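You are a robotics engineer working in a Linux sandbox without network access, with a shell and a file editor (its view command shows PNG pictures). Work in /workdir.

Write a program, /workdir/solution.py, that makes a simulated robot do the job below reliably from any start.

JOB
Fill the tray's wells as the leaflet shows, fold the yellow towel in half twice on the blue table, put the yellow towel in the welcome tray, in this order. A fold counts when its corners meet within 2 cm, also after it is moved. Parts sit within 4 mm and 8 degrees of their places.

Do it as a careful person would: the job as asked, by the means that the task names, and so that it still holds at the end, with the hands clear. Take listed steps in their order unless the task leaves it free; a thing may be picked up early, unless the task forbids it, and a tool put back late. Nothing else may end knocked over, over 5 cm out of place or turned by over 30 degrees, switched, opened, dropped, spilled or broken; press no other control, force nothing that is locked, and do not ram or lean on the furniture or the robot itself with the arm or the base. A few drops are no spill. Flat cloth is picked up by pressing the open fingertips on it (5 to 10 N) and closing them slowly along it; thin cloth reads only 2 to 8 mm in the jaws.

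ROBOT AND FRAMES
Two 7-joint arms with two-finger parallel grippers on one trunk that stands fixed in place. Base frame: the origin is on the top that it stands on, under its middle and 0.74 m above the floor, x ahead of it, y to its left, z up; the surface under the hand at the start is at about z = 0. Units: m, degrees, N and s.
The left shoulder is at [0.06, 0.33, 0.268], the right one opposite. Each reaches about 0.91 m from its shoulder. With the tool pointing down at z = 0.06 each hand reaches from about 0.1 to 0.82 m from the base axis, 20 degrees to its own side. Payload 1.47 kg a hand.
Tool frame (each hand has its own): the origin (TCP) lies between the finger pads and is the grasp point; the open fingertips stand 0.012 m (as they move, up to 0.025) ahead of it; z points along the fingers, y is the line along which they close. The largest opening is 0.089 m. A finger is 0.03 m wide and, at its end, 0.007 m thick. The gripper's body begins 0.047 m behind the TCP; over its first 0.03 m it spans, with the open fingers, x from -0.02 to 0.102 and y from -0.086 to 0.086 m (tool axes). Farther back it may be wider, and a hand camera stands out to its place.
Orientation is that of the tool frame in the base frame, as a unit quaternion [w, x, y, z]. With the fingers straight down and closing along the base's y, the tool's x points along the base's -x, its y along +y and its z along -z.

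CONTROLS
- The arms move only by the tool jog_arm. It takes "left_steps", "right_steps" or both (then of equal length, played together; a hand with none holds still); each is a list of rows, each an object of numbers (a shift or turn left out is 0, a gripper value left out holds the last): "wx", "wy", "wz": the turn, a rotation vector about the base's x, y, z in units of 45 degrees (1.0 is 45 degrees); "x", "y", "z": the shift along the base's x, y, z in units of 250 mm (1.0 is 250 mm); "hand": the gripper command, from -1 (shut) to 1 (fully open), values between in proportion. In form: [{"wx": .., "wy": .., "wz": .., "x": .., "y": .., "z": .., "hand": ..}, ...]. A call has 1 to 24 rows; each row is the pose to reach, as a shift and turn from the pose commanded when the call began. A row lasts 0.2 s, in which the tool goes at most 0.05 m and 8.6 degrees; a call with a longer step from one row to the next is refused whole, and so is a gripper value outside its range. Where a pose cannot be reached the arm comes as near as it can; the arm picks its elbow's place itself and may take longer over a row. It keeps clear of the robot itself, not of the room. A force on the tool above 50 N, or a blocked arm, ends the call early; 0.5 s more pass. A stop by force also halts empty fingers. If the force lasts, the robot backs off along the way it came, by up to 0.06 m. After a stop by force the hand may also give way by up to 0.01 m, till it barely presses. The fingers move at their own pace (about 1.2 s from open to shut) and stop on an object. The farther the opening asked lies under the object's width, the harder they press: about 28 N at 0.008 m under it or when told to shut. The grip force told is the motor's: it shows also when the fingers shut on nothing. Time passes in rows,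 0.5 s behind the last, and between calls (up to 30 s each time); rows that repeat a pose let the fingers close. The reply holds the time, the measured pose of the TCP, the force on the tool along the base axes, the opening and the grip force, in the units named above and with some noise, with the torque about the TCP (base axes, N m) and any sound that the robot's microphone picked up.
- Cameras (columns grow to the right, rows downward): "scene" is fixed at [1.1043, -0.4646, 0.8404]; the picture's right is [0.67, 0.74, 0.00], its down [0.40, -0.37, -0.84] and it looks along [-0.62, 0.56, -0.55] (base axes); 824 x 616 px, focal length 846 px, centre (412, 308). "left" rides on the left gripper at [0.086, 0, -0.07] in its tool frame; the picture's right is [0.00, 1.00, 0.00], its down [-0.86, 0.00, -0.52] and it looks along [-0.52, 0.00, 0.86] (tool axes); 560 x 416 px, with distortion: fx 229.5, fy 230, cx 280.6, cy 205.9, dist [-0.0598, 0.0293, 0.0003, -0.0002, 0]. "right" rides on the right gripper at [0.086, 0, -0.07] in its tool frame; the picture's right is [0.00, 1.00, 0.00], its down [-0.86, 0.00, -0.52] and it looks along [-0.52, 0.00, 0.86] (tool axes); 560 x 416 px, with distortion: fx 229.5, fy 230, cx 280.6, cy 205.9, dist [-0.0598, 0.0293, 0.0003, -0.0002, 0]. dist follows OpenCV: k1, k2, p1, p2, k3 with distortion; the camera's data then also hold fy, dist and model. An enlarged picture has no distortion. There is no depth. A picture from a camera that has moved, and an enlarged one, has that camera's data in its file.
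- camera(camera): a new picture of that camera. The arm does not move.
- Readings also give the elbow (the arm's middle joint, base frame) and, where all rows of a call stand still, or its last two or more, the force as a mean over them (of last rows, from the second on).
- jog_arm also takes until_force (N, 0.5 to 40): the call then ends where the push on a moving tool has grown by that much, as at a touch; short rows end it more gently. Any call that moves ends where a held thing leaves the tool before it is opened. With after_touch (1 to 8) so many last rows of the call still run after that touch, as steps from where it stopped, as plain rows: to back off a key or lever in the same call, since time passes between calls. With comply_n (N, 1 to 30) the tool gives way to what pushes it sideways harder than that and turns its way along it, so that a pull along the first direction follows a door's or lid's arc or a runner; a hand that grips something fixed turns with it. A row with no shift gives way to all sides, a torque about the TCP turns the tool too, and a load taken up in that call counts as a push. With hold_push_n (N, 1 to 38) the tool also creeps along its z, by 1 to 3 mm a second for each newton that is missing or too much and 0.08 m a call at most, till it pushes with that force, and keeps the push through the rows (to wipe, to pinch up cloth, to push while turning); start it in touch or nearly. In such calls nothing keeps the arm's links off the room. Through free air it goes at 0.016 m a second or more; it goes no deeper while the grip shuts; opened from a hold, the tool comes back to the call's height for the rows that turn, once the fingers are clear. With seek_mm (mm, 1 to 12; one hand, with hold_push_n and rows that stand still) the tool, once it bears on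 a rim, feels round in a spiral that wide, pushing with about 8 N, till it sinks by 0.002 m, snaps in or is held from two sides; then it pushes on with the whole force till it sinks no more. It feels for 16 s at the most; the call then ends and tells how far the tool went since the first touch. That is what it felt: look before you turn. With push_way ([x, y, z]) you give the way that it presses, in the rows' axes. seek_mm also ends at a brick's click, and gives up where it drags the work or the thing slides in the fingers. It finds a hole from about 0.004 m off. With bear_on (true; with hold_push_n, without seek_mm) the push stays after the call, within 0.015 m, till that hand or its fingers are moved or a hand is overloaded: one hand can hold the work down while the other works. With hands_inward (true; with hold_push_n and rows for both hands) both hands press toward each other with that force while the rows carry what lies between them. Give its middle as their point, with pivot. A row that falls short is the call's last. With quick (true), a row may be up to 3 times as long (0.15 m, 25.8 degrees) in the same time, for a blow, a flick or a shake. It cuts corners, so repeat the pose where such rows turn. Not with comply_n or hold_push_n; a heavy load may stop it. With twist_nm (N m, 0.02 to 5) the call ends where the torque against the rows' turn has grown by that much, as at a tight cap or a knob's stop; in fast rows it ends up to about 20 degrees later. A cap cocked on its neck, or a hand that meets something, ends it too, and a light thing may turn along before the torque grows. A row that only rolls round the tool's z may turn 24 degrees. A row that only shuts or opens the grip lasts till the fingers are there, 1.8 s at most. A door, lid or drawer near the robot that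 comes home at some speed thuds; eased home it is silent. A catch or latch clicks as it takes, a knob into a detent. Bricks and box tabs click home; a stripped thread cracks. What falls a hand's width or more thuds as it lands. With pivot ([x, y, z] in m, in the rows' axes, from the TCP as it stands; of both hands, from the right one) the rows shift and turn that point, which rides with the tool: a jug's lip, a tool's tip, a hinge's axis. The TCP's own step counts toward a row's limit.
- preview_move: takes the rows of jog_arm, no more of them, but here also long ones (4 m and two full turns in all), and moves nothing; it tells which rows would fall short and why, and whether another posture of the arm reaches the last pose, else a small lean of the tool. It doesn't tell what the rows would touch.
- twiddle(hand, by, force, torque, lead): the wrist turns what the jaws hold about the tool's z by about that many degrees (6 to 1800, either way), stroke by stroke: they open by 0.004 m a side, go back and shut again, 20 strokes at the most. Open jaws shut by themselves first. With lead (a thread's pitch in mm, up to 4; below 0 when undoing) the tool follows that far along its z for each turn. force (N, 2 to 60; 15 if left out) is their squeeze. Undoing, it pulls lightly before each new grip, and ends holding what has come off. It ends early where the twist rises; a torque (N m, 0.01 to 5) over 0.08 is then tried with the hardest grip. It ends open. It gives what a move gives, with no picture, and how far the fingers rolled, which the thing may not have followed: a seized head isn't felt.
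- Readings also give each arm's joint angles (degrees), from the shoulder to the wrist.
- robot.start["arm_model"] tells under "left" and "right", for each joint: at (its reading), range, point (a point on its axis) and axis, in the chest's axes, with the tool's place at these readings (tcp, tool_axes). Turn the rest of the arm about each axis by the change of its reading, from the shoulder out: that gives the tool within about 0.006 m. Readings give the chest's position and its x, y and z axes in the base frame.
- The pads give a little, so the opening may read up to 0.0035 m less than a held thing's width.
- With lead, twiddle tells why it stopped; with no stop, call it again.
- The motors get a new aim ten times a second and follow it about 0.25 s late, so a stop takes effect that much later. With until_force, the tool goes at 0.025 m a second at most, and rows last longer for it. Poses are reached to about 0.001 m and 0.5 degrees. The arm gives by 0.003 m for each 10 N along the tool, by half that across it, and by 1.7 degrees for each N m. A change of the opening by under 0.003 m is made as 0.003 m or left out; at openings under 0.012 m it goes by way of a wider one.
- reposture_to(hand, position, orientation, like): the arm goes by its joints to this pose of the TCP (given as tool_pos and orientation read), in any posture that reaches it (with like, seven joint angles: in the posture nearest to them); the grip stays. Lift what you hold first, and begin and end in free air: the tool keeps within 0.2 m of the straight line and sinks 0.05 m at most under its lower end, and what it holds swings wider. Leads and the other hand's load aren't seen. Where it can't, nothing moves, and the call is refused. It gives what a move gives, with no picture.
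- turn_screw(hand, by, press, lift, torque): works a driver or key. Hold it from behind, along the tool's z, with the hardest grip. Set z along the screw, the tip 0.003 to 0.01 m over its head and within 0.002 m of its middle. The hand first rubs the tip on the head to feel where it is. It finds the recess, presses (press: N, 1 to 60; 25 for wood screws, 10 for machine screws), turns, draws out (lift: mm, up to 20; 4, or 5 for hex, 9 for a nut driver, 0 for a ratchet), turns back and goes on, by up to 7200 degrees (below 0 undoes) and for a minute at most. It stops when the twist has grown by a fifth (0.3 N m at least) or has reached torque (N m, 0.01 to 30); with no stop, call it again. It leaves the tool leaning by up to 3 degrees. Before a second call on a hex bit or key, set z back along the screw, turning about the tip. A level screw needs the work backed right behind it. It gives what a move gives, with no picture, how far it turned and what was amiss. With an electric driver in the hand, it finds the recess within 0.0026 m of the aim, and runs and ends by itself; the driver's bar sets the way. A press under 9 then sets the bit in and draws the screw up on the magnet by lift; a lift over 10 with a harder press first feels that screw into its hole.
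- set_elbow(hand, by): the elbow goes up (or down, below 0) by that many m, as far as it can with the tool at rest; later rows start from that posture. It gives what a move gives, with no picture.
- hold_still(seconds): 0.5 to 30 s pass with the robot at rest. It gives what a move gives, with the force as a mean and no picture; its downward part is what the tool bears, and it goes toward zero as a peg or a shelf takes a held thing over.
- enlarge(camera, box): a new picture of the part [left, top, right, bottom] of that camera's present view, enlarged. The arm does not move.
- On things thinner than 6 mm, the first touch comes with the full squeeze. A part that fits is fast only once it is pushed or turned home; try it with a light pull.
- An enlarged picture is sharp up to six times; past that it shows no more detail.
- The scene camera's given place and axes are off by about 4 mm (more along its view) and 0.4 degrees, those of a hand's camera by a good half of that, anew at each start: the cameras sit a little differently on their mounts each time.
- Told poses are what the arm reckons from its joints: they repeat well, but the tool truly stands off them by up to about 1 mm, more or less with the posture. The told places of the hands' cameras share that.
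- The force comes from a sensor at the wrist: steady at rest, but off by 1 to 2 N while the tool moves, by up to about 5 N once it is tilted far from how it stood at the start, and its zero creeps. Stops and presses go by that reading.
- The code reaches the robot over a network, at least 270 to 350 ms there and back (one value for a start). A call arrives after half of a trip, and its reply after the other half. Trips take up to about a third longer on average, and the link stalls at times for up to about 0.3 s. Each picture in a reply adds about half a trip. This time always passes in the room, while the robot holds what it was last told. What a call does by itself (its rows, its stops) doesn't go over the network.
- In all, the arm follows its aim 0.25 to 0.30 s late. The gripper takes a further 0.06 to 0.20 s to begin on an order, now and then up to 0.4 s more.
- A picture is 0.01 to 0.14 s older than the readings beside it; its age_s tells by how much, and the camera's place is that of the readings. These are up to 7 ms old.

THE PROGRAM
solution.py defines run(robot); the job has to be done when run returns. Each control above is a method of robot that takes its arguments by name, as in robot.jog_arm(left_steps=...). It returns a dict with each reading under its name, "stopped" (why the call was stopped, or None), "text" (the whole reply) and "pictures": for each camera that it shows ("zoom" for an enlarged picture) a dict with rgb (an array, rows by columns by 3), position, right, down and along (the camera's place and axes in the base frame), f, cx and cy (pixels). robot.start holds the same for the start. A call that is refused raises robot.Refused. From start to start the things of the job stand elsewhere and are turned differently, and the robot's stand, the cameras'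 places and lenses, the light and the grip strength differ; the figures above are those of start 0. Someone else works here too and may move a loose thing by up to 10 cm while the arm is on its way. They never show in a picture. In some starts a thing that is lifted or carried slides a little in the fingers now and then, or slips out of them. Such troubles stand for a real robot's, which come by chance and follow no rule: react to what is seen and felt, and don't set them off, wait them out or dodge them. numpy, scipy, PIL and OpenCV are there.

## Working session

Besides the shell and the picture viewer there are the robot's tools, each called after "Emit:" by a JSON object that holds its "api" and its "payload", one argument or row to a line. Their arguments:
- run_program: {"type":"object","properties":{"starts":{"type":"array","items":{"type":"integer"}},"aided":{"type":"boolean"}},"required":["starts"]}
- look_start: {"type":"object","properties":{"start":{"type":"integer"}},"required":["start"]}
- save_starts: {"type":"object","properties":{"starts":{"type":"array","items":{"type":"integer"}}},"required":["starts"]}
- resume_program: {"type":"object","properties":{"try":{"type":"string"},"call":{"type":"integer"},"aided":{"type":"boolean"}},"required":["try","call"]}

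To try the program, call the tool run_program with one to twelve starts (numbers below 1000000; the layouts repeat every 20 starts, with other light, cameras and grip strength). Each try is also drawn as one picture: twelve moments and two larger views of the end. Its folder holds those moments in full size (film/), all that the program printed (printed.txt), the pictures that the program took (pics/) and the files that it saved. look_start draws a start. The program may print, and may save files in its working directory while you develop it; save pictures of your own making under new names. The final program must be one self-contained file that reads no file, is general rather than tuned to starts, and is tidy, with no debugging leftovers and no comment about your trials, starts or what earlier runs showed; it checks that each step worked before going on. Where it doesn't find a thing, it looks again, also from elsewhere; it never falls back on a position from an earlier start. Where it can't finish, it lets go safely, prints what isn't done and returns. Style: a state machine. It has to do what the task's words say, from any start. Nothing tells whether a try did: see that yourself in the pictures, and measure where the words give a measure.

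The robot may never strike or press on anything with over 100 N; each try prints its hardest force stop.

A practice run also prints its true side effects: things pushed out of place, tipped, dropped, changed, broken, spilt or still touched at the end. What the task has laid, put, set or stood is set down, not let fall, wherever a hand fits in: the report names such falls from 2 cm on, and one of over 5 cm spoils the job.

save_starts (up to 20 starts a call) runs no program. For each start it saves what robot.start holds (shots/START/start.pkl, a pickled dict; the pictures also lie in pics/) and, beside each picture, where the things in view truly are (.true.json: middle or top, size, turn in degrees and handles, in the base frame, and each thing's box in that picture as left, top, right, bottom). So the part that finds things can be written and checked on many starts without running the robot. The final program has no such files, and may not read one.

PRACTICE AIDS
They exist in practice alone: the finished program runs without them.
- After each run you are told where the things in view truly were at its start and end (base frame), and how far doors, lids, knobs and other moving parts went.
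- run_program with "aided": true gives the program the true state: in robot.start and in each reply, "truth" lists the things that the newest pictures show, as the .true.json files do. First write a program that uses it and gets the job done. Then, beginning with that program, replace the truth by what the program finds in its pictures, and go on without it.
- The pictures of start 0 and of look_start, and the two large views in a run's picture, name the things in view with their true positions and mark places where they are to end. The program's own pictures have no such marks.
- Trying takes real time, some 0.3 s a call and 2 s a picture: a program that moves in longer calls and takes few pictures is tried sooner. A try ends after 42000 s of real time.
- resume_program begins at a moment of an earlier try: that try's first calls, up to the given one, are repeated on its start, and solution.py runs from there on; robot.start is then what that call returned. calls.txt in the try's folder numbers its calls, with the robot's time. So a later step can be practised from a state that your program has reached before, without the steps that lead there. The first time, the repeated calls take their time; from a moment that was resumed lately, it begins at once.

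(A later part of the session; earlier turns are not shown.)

View /workdir/view/a.jpg

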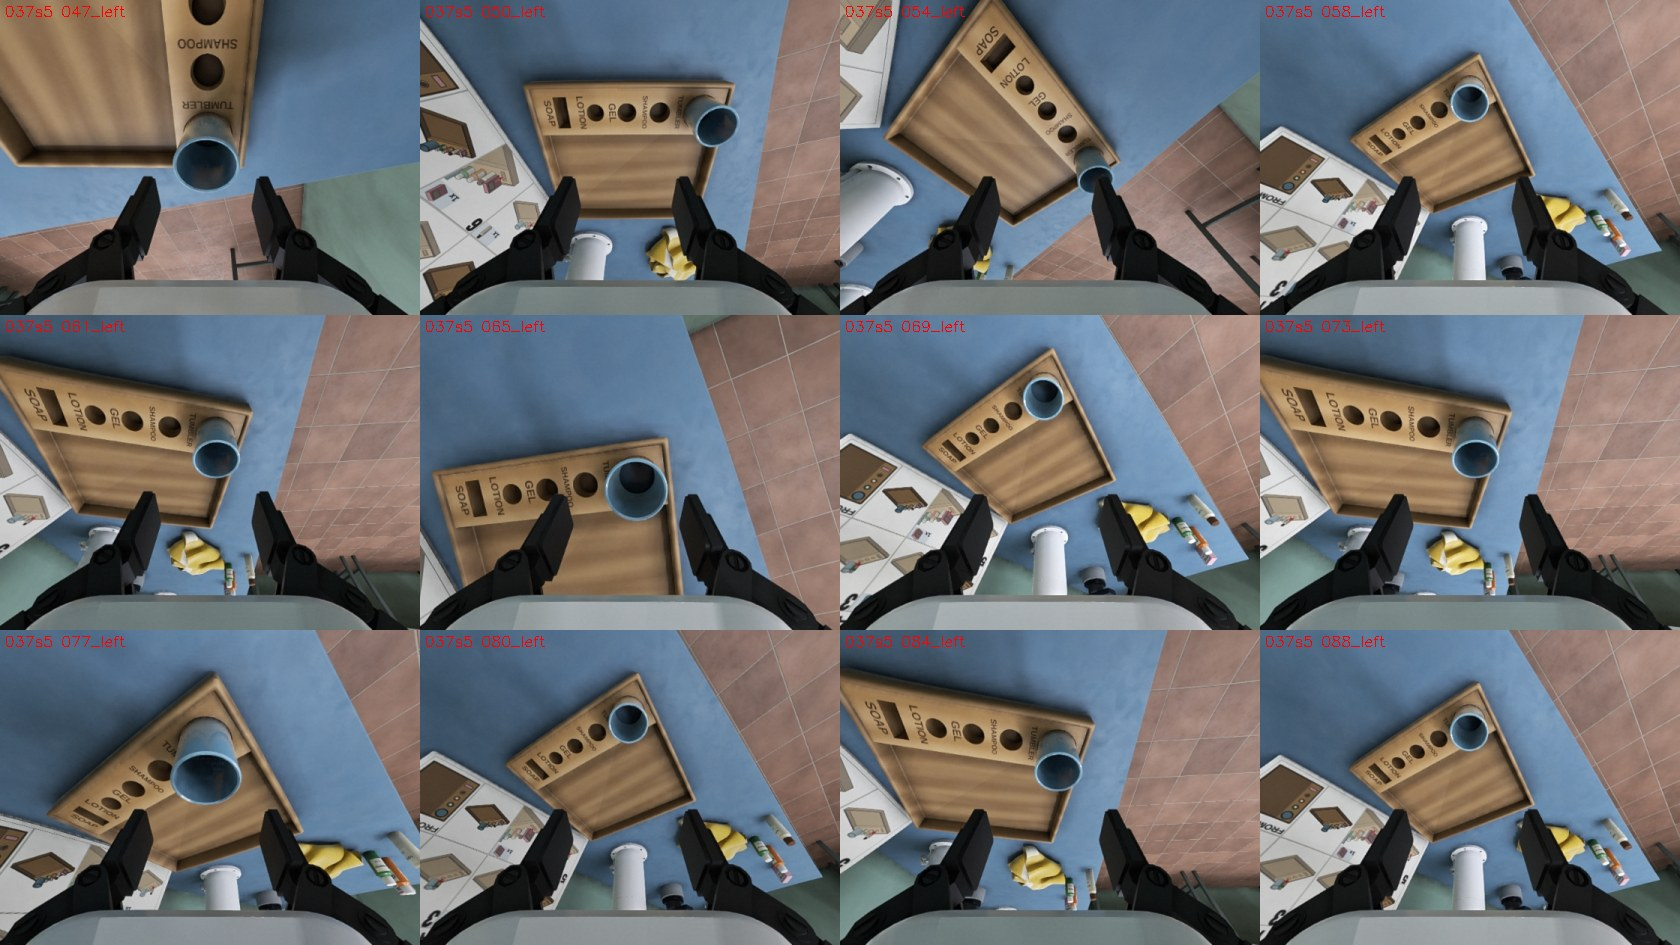

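```bash
cd /workdir/dev; wc -l p*.py go.py x22.py; cat go.py; cat x22.py; cat lg
```

```text
   453 p1_motion.py
   144 p2_view.py
    95 p3_things.py
   154 p3b_fit.py
   200 p3c_find.py
   136 p4_plan.py
   170 p5_outline.py
   502 p6_parts.py
   467 p7_towel.py
    41 go.py
     3 x22.py
  2365 total
"""dev driver"""
import os,pickle,traceback,time
from p7_towel import *
import p7_towel
from dbg import Spy
def start_no(): return int(os.getcwd().split('start')[-1].split('/')[0])
def cstr(s):
    t=s.thing('towel'); C=np.array(t['own_corners'])*1000
    D=np.linalg.norm(C[:,None,:2]-C[:,:2],axis=2)
    if D.max()<60: return 'SPREAD %.0f '%D.max()+' '.join('%d,%d,%d'%tuple(c) for c in (C-[*C[C[:,2].argmin(),:2],0])[np.argsort(C[:,2])])
    if max(D[0,3],D[1,2])<60: return 'strip '+' '.join('%d,%d,%d'%tuple(c) for c in C)
    return 'o%.2f'%t['lies_open']
def drive(s,job,state,stop=(),limit=200,quiet=(State.CHOOSE,),seconds=5400):
    trail=[]; rec=0
    try:
        for _ in range(limit):
            if state is State.DONE or state in stop or time.time()-s.t0>seconds: break
            n0=s.n; s.log('#',state.name,s.n); s.corner_zoom=state in(State.CHECK_STRIP,State.CHECK_PACKET,State.STOW); nxt=job.step(state)
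            c=job.parts.carry
            if job.stage is job.parts:
                if state not in quiet: trail.append(state.name[:3].lower()+(':'+c.part.name[:3]+c.hand[0] if state is State.TAKE else ''))
            else:
                if trail: print(' '.join(trail)); trail=[]
                if state in(State.VIEW_TOWEL,State.CHECK_STRIP,State.CHECK_PACKET,State.CHECK_STOWED):
                    try: print(f"{s.n} {state.name[:1]+state.name[6:9]} {cstr(s)} >{nxt.name[:4]}")
                    except StopIteration: print(n0,state.name,'>',nxt.name)
            rec=rec+1 if nxt is State.RECOVER and state is State.RECOVER else 0
            if rec>3: break
            state=nxt
    except GiveUp as e: print('GIVEUP',e)
    except Exception: print(traceback.format_exc()[-900:])
    if trail: print(' '.join(trail))
    print('end',state.name,'call',s.n,'t',round(s.last['t']),'real',round(time.time()-s.t0))
def resumed(robot):
    s=Spy(robot); n=start_no()
    st=pickle.load(open(f'/workdir/starts/{n}.pkl','rb')); job=Job(s,st)
    s.camera(camera='scene'); t=s.thing('oak'); job.scene.tray=standing(at(t['centre'],0),t['yaw']); job.scene.seated=list(PARTS); job.stage=job.towel
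    return s,job
def fresh(robot):
    os.makedirs('/workdir/starts',exist_ok=True); pickle.dump(dict(robot.start),open(f'/workdir/starts/{start_no()}.pkl','wb'))
    s=Spy(robot); return s,Job(s,robot.start)
from go import *
def run(robot):
    s,job=fresh(robot); drive(s,job,State.SURVEY)
#!/bin/bash
d=$(ls -d /workdir/runs/${1:-*}* | tail -1)
grep -vE "camera|^\[" $d/log.txt | sed -E "s/hardest press[^N]*N//; s/'(left|right)_steps': /\1/g; s/stopped in row ([0-9]+) \(([a-z]+) hand\)/STOP \1 \2/; s/the force on the tool changed.*//; s/jog_arm //" | cut -c1-${2:-230}
```

```bash
cd /workdir/dev; cat p1_motion.py
```

```text
import copy
import enum
import itertools
from collections import Counter, namedtuple

import cv2
import numpy as np
from scipy import ndimage
from scipy.optimize import least_squares
from scipy.spatial import ConvexHull
from scipy.spatial.transform import Rotation

# ----------------------------------------------------------------------------
# Geometry
# ----------------------------------------------------------------------------

HANDS = ("left", "right")
OTHER = {"left": "right", "right": "left"}
SIDE = {"left": 1.0, "right": -1.0}
SHOULDER = {"left": np.array([0.06, 0.33]), "right": np.array([0.06, -0.33])}
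FULL_OPENING = 0.089
ELBOW_MIN_X = -0.03          # farther back, the elbow would meet the wall
UP = np.array([0.0, 0.0, 1.0])

Pose = namedtuple("Pose", "p R")


class Setback(Exception):
    """A step did not work; the state machine looks again and retries."""


class OutOfReach(Setback):
    """An arm cannot make a move."""


def wrap(angle, period=360.0):
    return (angle + period / 2) % period - period / 2


def heading(v):
    return float(np.degrees(np.arctan2(v[1], v[0])))


def direction(angle):
    return np.array([np.cos(np.radians(angle)), np.sin(np.radians(angle))])


def unit(v):
    return np.asarray(v, float) / max(np.linalg.norm(v), 1e-12)


def at(xy, z):
    return np.array([xy[0], xy[1], z], float)


def turn(vector):
    """Rotation matrix of a rotation vector in degrees."""
    return Rotation.from_rotvec(vector, degrees=True).as_matrix()


def turn_between(R0, R1):
    """Rotation vector (degrees) that takes orientation R0 to R1."""
    return Rotation.from_matrix(R1 @ R0.T).as_rotvec(degrees=True)


def orientation_of(quaternion):
    w, x, y, z = quaternion
    return Rotation.from_quat([x, y, z, w]).as_matrix()


def downward(yaw, pitch=0.0, roll=0.0):
    """Fingers down, the camera side (tool x) toward yaw; pitch swings the tips to that side."""
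    c, s = direction(yaw)
    level = np.array([[c, s, 0.0], [s, -c, 0.0], [0.0, 0.0, -1.0]])
    return level @ turn([0.0, pitch, 0.0]) @ turn([roll, 0.0, 0.0])


def compose(a, b):
    return Pose(a.p + a.R @ b.p, a.R @ b.R)


def inverse(a):
    return Pose(-a.R.T @ a.p, a.R.T)


def placed(pose, points):
    return pose.p + np.asarray(points) @ pose.R.T


def standing(p, yaw):
    return Pose(np.asarray(p, float), turn([0.0, 0.0, yaw]))


def raised(pose, by):
    return Pose(pose.p + by * UP, pose.R)


def azimuth(hand, p):
    return heading(np.asarray(p)[:2] - SHOULDER[hand])


def tip_reach(opening):
    """How far the fingertips stand ahead of the TCP at this opening."""
    sine = -0.151 + opening / 0.11
    return 0.025 - 0.055 * (0.9885 - np.sqrt(1 - sine ** 2))


def rows_between(a, b, step, swing=7.5):
    angle = np.linalg.norm(turn_between(a.R, b.R))
    return max(1, int(np.ceil(max(np.linalg.norm(b.p - a.p) / step, angle / swing))))


def line(a, b, step=0.04, rows=None):
    """Poses along the straight way from a to b, without a."""
    rows = rows or rows_between(a, b, step)
    spin = turn_between(a.R, b.R)
    return [Pose(a.p + (b.p - a.p) * k / rows, turn(spin * k / rows) @ a.R) for k in range(1, rows + 1)]


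def polyline(poses, step=0.04):
    return [pose for a, b in zip(poses, poses[1:]) for pose in line(a, b, step)]


def arc(hand, a, b, wide=False):
    """A way from a to b round the shoulder that never winds the wrist past its stop.

    It keeps back from the table's front, unless it is to go wide round the arm's base.
    """
    def polar(pose):
        lean = Rotation.align_vectors([pose.R[:, 2]], [-UP])[0]
        angle = azimuth(hand, pose.p)
        wrist = wrap(heading(lean.inv().apply(pose.R[:, 0])) - angle)
        radius = np.linalg.norm(pose.p[:2] - SHOULDER[hand])
        return np.array([angle, radius, pose.p[2], wrist, *lean.as_rotvec(degrees=True)])

    first, last = polar(a), polar(b)
    swing = abs(last[0] - first[0])

    def pose_at(u):
        c = first + (last - first) * u
        radius = c[1] + max(0.0, (0.42 if wide else 0.33) - c[1]) * min(1.0, 4 * u, 4 * (1 - u)) * (swing > 25.0 or wide)
        if not wide:
            radius = min(radius, (max(a.p[0], b.p[0], 0.39) - SHOULDER[hand][0]) / max(direction(c[0])[0], 0.1))
        return Pose(at(SHOULDER[hand] + radius * direction(c[0]), c[2]), turn(c[4:]) @ downward(c[0] + c[3]))

    fine = [pose_at(u) for u in np.linspace(0, 1, 41)]
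    effort = [max(np.linalg.norm(n.p - m.p) / 0.045, np.linalg.norm(turn_between(m.R, n.R)) / 7.5, 1e-6)
              for m, n in zip(fine, fine[1:])]
    total = np.concatenate([[0.0], np.cumsum(effort)])
    marks = np.linspace(0, total[-1], int(np.ceil(total[-1])) + 1)[1:]
    return [pose_at(u) for u in np.interp(marks, total, np.linspace(0, 1, 41))]


def staging(hand, pose):
    """A free pose on the way to or from this one, where the arm can change its posture."""
    angle = azimuth(hand, pose.p)
    free = SIDE[hand] * np.clip(SIDE[hand] * angle, -25.0, 45.0)
    return Pose(at(SHOULDER[hand] + 0.44 * direction(free), max(pose.p[2], 0.26)), turn([0.0, 0.0, free - angle]) @ pose.R)


def way_in(hand, path):
    free = staging(hand, path[0])
    return [free] + arc(hand, free, path[0]) + path[1:]


# ----------------------------------------------------------------------------
# Arms
# ----------------------------------------------------------------------------

# Balls (x, y, z, radius; tool frame) that cover the gripper's body, its camera and the wrist.
HAND_BALLS = np.array([[0.0, 0.0, -0.085, 0.04], [0.0, 0.0, -0.14, 0.047], [0.0, 0.0, -0.2, 0.048],
                       [0.0, 0.0, -0.255, 0.052], [0.078, 0.0, -0.072, 0.026], [-0.038, 0.0, -0.11, 0.028],
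                       [0.0, 0.052, -0.062, 0.024], [0.0, -0.052, -0.062, 0.024]])


def pillar_gaps(points, pillars):
    """Distances of points from upright cylinders (x, y, radius, top) that stand on the table."""
    across = np.linalg.norm(points[..., None, :2] - pillars[:, :2], axis=-1) - pillars[:, 2]
    above = points[..., None, 2] - pillars[:, 3]
    return np.where(above > 0, np.hypot(np.maximum(across, 0.0), above), across).min(-1)


def furniture_gaps(points):
    """Distances of points from the table, the wall, the arms' bases, the camera post and the leaflet."""
    x, y, z = np.moveaxis(points, -1, 0)
    feet = np.array([[0.02, 0.0, 0.043, 0.1], [*SHOULDER["left"], 0.052, 0.32], [*SHOULDER["right"], 0.052, 0.32],
                     [*SHOULDER["left"], 0.066, 0.012], [*SHOULDER["right"], 0.066, 0.012]])
    post = np.hypot(x - 0.018 + 0.16 * z, y) - 0.017
    leaflet = np.maximum(0.834 * (x - 0.047) + 0.551 * z, 0.39 - y)
    return np.min([z, x + 0.17, pillar_gaps(points, feet), post, leaflet], 0)


class ArmModel:
    """Foresees an arm's joints along a path, for many postures at once."""

    def __init__(self, hand, model, chest):
        self.hand = hand
        self.zero = np.array(model["at"])
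        self.limits = np.array(model["range"])
        self.points = np.array(model["point"]) + chest
        self.axes = np.array([unit(axis) for axis in model["axis"]])
        self.tcp = np.array(model["tcp"]) + chest
        self.tool = Rotation.from_matrix(np.array(model["tool_axes"]).T).as_matrix()
        self.cross = np.array([np.cross(np.eye(3), axis) for axis in self.axes])
        self.neighbour = None    # the balls that cover the other arm

    def forward(self, q):
        """Joint points, joint axes, TCP and tool orientation for postures q (n by 7)."""
        angles = np.radians(q - self.zero)[:, :, None, None]
        spins = np.eye(3) + np.sin(angles) * self.cross + (1 - np.cos(angles)) * (self.cross @ self.cross)
        R, shift = np.tile(np.eye(3), (len(q), 1, 1)), np.zeros((len(q), 3))
        points, axes = [], []
        for j in range(7):
            points.append(R @ self.points[j] + shift)
            axes.append(R @ self.axes[j])
            R = R @ spins[:, j]
            shift = points[-1] - R @ self.points[j]
        return np.stack(points, 1), np.stack(axes, 1), R @ self.tcp + shift, R @ self.tool

    def solve(self, q, pose, rounds=2, keep_first=False):
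        """Least joint motion from q toward the pose, as the arm itself moves; also the miss."""
        q = q.copy()
        for done in range(rounds + 1):
            points, axes, tcp, R = self.forward(q)
            error = np.hstack([pose.p - tcp, Rotation.from_matrix(pose.R @ R.transpose(0, 2, 1)).as_rotvec()])
            if done == rounds:
                return q, np.linalg.norm(error * [1, 1, 1, 0.1, 0.1, 0.1], axis=1)
            Jt = np.concatenate([np.cross(axes, tcp[:, None] - points), axes], 2)
            if keep_first:
                Jt[:, 0] = 0.0
            gram = Jt.transpose(0, 2, 1) @ Jt + 1e-6 * np.eye(6)
            step = np.degrees(Jt @ np.linalg.solve(gram, error[..., None]))[..., 0]
            q += step / np.maximum(1.0, np.abs(step).max(1, keepdims=True) / 25.0)

    def balls(self, q):
        """Centres and radii of balls that cover the hand, the forearm and the upper arm, and the elbow."""
        points, axes, tcp, R = self.forward(q)
        shoulder, elbow, wrist = points[:, None, 1], points[:, None, 3], points[:, None, 5]
        centres = [tcp[:, None] + HAND_BALLS[:, :3] @ R.transpose(0, 2, 1),
                   wrist + SIDE[self.hand] * np.arange(0.0, 0.31, 0.06)[:, None] * axes[:, None, 4],
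                   elbow + np.linspace(0.0, 0.8, 5)[:, None] * (shoulder - elbow),
                   shoulder + np.array([[-0.05], [0.05]]) * axes[:, None, 1]]
        return np.hstack(centres), np.concatenate([HAND_BALLS[:, 3], [0.058] * 6, [0.07] * 7]), points

    def margin(self, q):
        """Room (m) left to the furniture, the other arm and the joint stops; below 0 there is none."""
        centres, radii, points = self.balls(q)
        elbow, lower = points[:, 3], slice(0, len(HAND_BALLS) + 6)
        room = 2 * (furniture_gaps(centres[:, lower]) - radii[lower]).min(1) - 0.012
        others, other_radii = self.neighbour
        apart = (np.linalg.norm(centres[:, :, None] - others, axis=3) - radii[:, None] - other_radii).min((1, 2))
        wall = np.minimum(elbow[:, 0] - ELBOW_MIN_X, points[:, 2, 0] - ELBOW_MIN_X + 0.04)
        post = np.hypot(elbow[:, 0] - 0.02 + 0.16 * elbow[:, 2], elbow[:, 1]) - 0.085
        stops = np.minimum(q - self.limits[:, 0], self.limits[:, 1] - q).min(1)
        stretch = q[:, 3] - 32.0
        height = elbow[:, 2] - np.where(elbow[:, 1] > 0.4, 0.38, 0.28)
        return np.min([room, apart - 0.005, wall, post, height, (stops - 1.5) * 0.004, stretch * 0.002], 0)

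    def postures(self, pose):
        """Elbow-up postures that reach the pose, with the elbow swung to various sides."""
        sign = -SIDE[self.hand]
        toward = azimuth(self.hand, pose.p - 0.25 * pose.R[:, 2])
        swings = np.arange(-105.0, 106.0, 15.0)
        q = np.zeros((len(swings), 7))
        q[:] = [0.0, -15.0, 0.0, 115.0, 0.0, 70.0, -sign * wrap(heading(pose.R[:, 1]) + 90.0 - toward)]
        q[:, 0], q[:, 2] = sign * (toward + swings), -sign * swings * 0.8
        q, miss = self.solve(q, pose, rounds=14, keep_first=True)
        q[:, 6] = wrap(q[:, 6])
        return q[(miss < 0.001) & (self.margin(q) > 0) & (np.abs(q[:, 4]) < 120) & (q[:, 5] > 5)]

    def trace(self, q, path):
        """The postures at the end of a jogged path and the least margin on the way."""
        margin = np.full(len(q), 1.0)
        for pose in path:
            q, miss = self.solve(q, pose)
            margin = np.minimum(margin, np.where(miss < 0.004, self.margin(q), -1.0))
        return q, margin

    def good_postures(self, path, near):
        """The postures at path[0] from which the rest can be jogged, the safest first."""
        q = self.postures(path[0])
        if not len(q):
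            return q
        margin = np.minimum(self.margin(q), self.trace(q, path[1:])[1])
        merit = np.minimum(margin, 0.04) - 5e-5 * np.abs(q - near).sum(1) - 1e-4 * np.abs(q[:, 4])
        return q[[k for k in np.argsort(-merit) if margin[k] > 0]]

    def halfway(self, q0, q1):
        """The posture half way between two, with the tool brought up to their height."""
        _, _, (a, middle, b), turns = self.forward(np.linspace(q0, q1, 3))
        return self.solve((q0 + q1)[None] / 2, Pose(at(middle, max(middle[2], (a[2] + b[2]) / 2)), turns[1]), rounds=6)[0][0]

    def joint_route(self, q0, q1):
        """Postures to pass on a joint move from q0 to q1 that stays high and off the wall, or None."""
        allowed = min(0.0, self.margin(q0[None])[0]) - 0.004
        ends = self.forward(np.array([q0, q1]))[2]
        floor = max(0.19, ends[:, 2].min() - 0.06)
        toward = np.mean([azimuth(self.hand, p) for p in ends])
        stretched = np.array([-SIDE[self.hand] * toward, 5.0, 0.0, 85.0, 0.0, 90.0, (q0[6] + q1[6]) / 2])

        def leg(a, b, splits):
            q = np.linspace(a, b, 17)
            tcp = self.forward(q)[2]
            if (self.margin(q).min() >= allowed and tcp[:, 2].min() >= max(floor, tcp[[0, -1], 2].min() - 0.035)
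                    and np.linalg.norm(tcp - np.linspace(tcp[0], tcp[-1], 17), axis=1).max() <= 0.15):
                return [b]
            return via(a, self.halfway(a, b), b, splits - 1) if splits else None

        def via(a, middle, b, splits):
            first = leg(a, middle, splits)
            second = first and leg(middle, b, splits)
            return second and first + second

        return leg(q0, q1, 1) or via(q0, stretched, q1, 1) or via(q0, stretched, q1, 2)


class Body:
    """The robot's controls, in base-frame poses and openings."""

    def __init__(self, robot):
        self.robot = robot
        self.state = robot.start
        chest = np.array(robot.start["chest position"])
        self.arms = {hand: ArmModel(hand, robot.start["arm_model"][hand], chest) for hand in HANDS}
        self.side_by_side = False    # while the hands move together, only the other arm's shoulder is in the way

    def arm(self, hand, alone=False):
        """The hand's arm model, with the other arm where it is now, or with only its shoulder."""
        centres, radii, _ = self.arms[OTHER[hand]].balls(self.joints(OTHER[hand])[None])
        some = slice(-2, None) if alone or self.side_by_side else slice(None)
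        self.arms[hand].neighbour = centres[0, some], radii[some]
        return self.arms[hand]

    def call(self, control, **arguments):
        try:
            reply = getattr(self.robot, control)(**arguments)
        except self.robot.Refused as refusal:
            raise Setback(f"{control} was refused: {refusal}") from None
        if "left_tool_pos" in reply:
            self.state = reply
        return reply

    def pose(self, hand):
        return Pose(np.array(self.state[hand + "_tool_pos"]), orientation_of(self.state[hand + "_orientation"]))

    def joints(self, hand):
        return np.array(self.state[hand + "_joint angles"])

    def opening(self, hand):
        return self.state[hand + "_opening"]

    def grip_force(self, hand):
        return self.state[hand + "_grasp_force"]

    def force(self, hand):
        return np.array(self.state[hand + "_ft_force"])

    def rows(self, hand, path, opening=None, here=None):
        here, rows = here or self.pose(hand), []
        for pose in path:
            values = np.concatenate([(pose.p - here.p) / 0.25, turn_between(here.R, pose.R) / 45.0])
            rows.append(dict(zip(("x", "y", "z", "wx", "wy", "wz"), values.tolist())))
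            if opening is not None:
                rows[-1]["hand"] = self.grip_value(opening)
        return rows

    @staticmethod
    def grip_value(opening):
        return float(np.clip(2 * opening / FULL_OPENING - 1, -1, 1))

    def jog(self, paths, opening=None, step=0.048, **options):
        """Plays the hands' paths together, in rows no longer than `step`. True if an until_force touch ended them."""
        fine = {hand: [self.pose(hand)] for hand in paths}
        for k in range(max(map(len, paths.values()))):
            aims = {hand: path[min(k, len(path) - 1)] for hand, path in paths.items()}
            rows = max(rows_between(fine[hand][-1], pose, step, 8.0) for hand, pose in aims.items())
            for hand, pose in aims.items():
                fine[hand] += line(fine[hand][-1], pose, rows=rows)
        for first in range(1, max(map(len, fine.values())), 24):
            parts = {hand: path[first:first + 24] for hand, path in fine.items()}
            steps = {hand + "_steps": self.rows(hand, part, opening, fine[hand][first - 1]) for hand, part in parts.items()}
            stopped = self.call("jog_arm", **steps, **options)["stopped"]
            if stopped and "until_force" in options and "as was asked" in stopped:
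                return True
            if stopped:
                raise Setback(stopped.split(";")[0])
            for hand, part in parts.items():
                if np.linalg.norm(self.pose(hand).p - part[-1].p) > 0.012:
                    raise OutOfReach(f"the {hand} hand fell short of its aim")
        return False

    def move(self, targets, opening=None, step=0.04, **options):
        """Straight moves of one or both hands that end together."""
        return self.jog({hand: [pose] for hand, pose in targets.items()}, opening, step, **options)

    def shifted(self, hand, shift):
        here = self.pose(hand)
        return Pose(here.p + shift, here.R)

    def grip(self, hands, opening):
        self.call("jog_arm", **{hand + "_steps": [{"hand": self.grip_value(opening)}] for hand in hands})

    def can_do(self, hand, path):
        """Whether the arm can come in to path[0] and jog the rest in one posture, once the other is out of the way."""
        return len(self.arm(hand, alone=True).good_postures(way_in(hand, path), self.joints(hand))) > 0

    def can_jog(self, hand, path, ask=True):
        """Whether the arm can jog this path from its present posture."""
        arm, q = self.arm(hand), self.joints(hand)[None]
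        if arm.trace(q, path)[1][0] < min(0.0, arm.margin(q)[0] - 0.003):
            return False
        if not ask or self.side_by_side:
            return True
        some = [path[k] for k in np.unique(np.linspace(0, len(path) - 1, 24).round().astype(int))]
        reply = self.call("preview_move", **{hand + "_steps": self.rows(hand, some)})
        return "fall short" not in reply["text"]

    def route(self, hand, plan):
        """A path to plan[0] that leaves the arm fit for the rest of the plan; it may change its posture first."""
        for wide in (False, True):
            path = arc(hand, self.pose(hand), plan[0], wide)
            if self.can_jog(hand, path + plan):
                return path
        way = way_in(hand, plan)
        goals = self.arm(hand).good_postures(way, self.joints(hand))
        for goal in goals[:3]:
            self.reposture(hand, goal)
            if self.can_jog(hand, way):
                return way[:len(way) - len(plan) + 1]
        raise OutOfReach(f"the {hand} arm has no safe way there")

    def travel(self, plans, opening=None):
        """Takes each hand through free air to plan[0], in a posture fit for the rest of its plan."""
        self.jog({hand: self.route(hand, plan) for hand, plan in plans.items()}, opening)

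    def reposture(self, hand, goal):
        """Goes by the joints to this posture, from a free place."""
        here = self.pose(hand)
        free = staging(hand, here)
        if np.linalg.norm(here.p - free.p) > 0.1 or here.p[2] < 0.2:
            outward = arc(hand, here, free)
            self.jog({hand: outward[:max([1] + [n for n in range(1, len(outward) + 1)
                                                if self.can_jog(hand, outward[:n], ask=False)])]})
        arm = self.arm(hand)
        route = arm.joint_route(self.joints(hand), goal)
        if route is None:
            return
        _, _, tcps, turns = arm.forward(np.array(route))
        for q, p, R in zip(route, tcps, turns):
            x, y, z, w = Rotation.from_matrix(R).as_quat().tolist()
            reply = self.call("reposture_to", hand=hand, position=p.tolist(), orientation=[w, x, y, z], like=q.tolist())
            if reply["stopped"]:
                raise Setback(reply["stopped"].split(";")[0])
```

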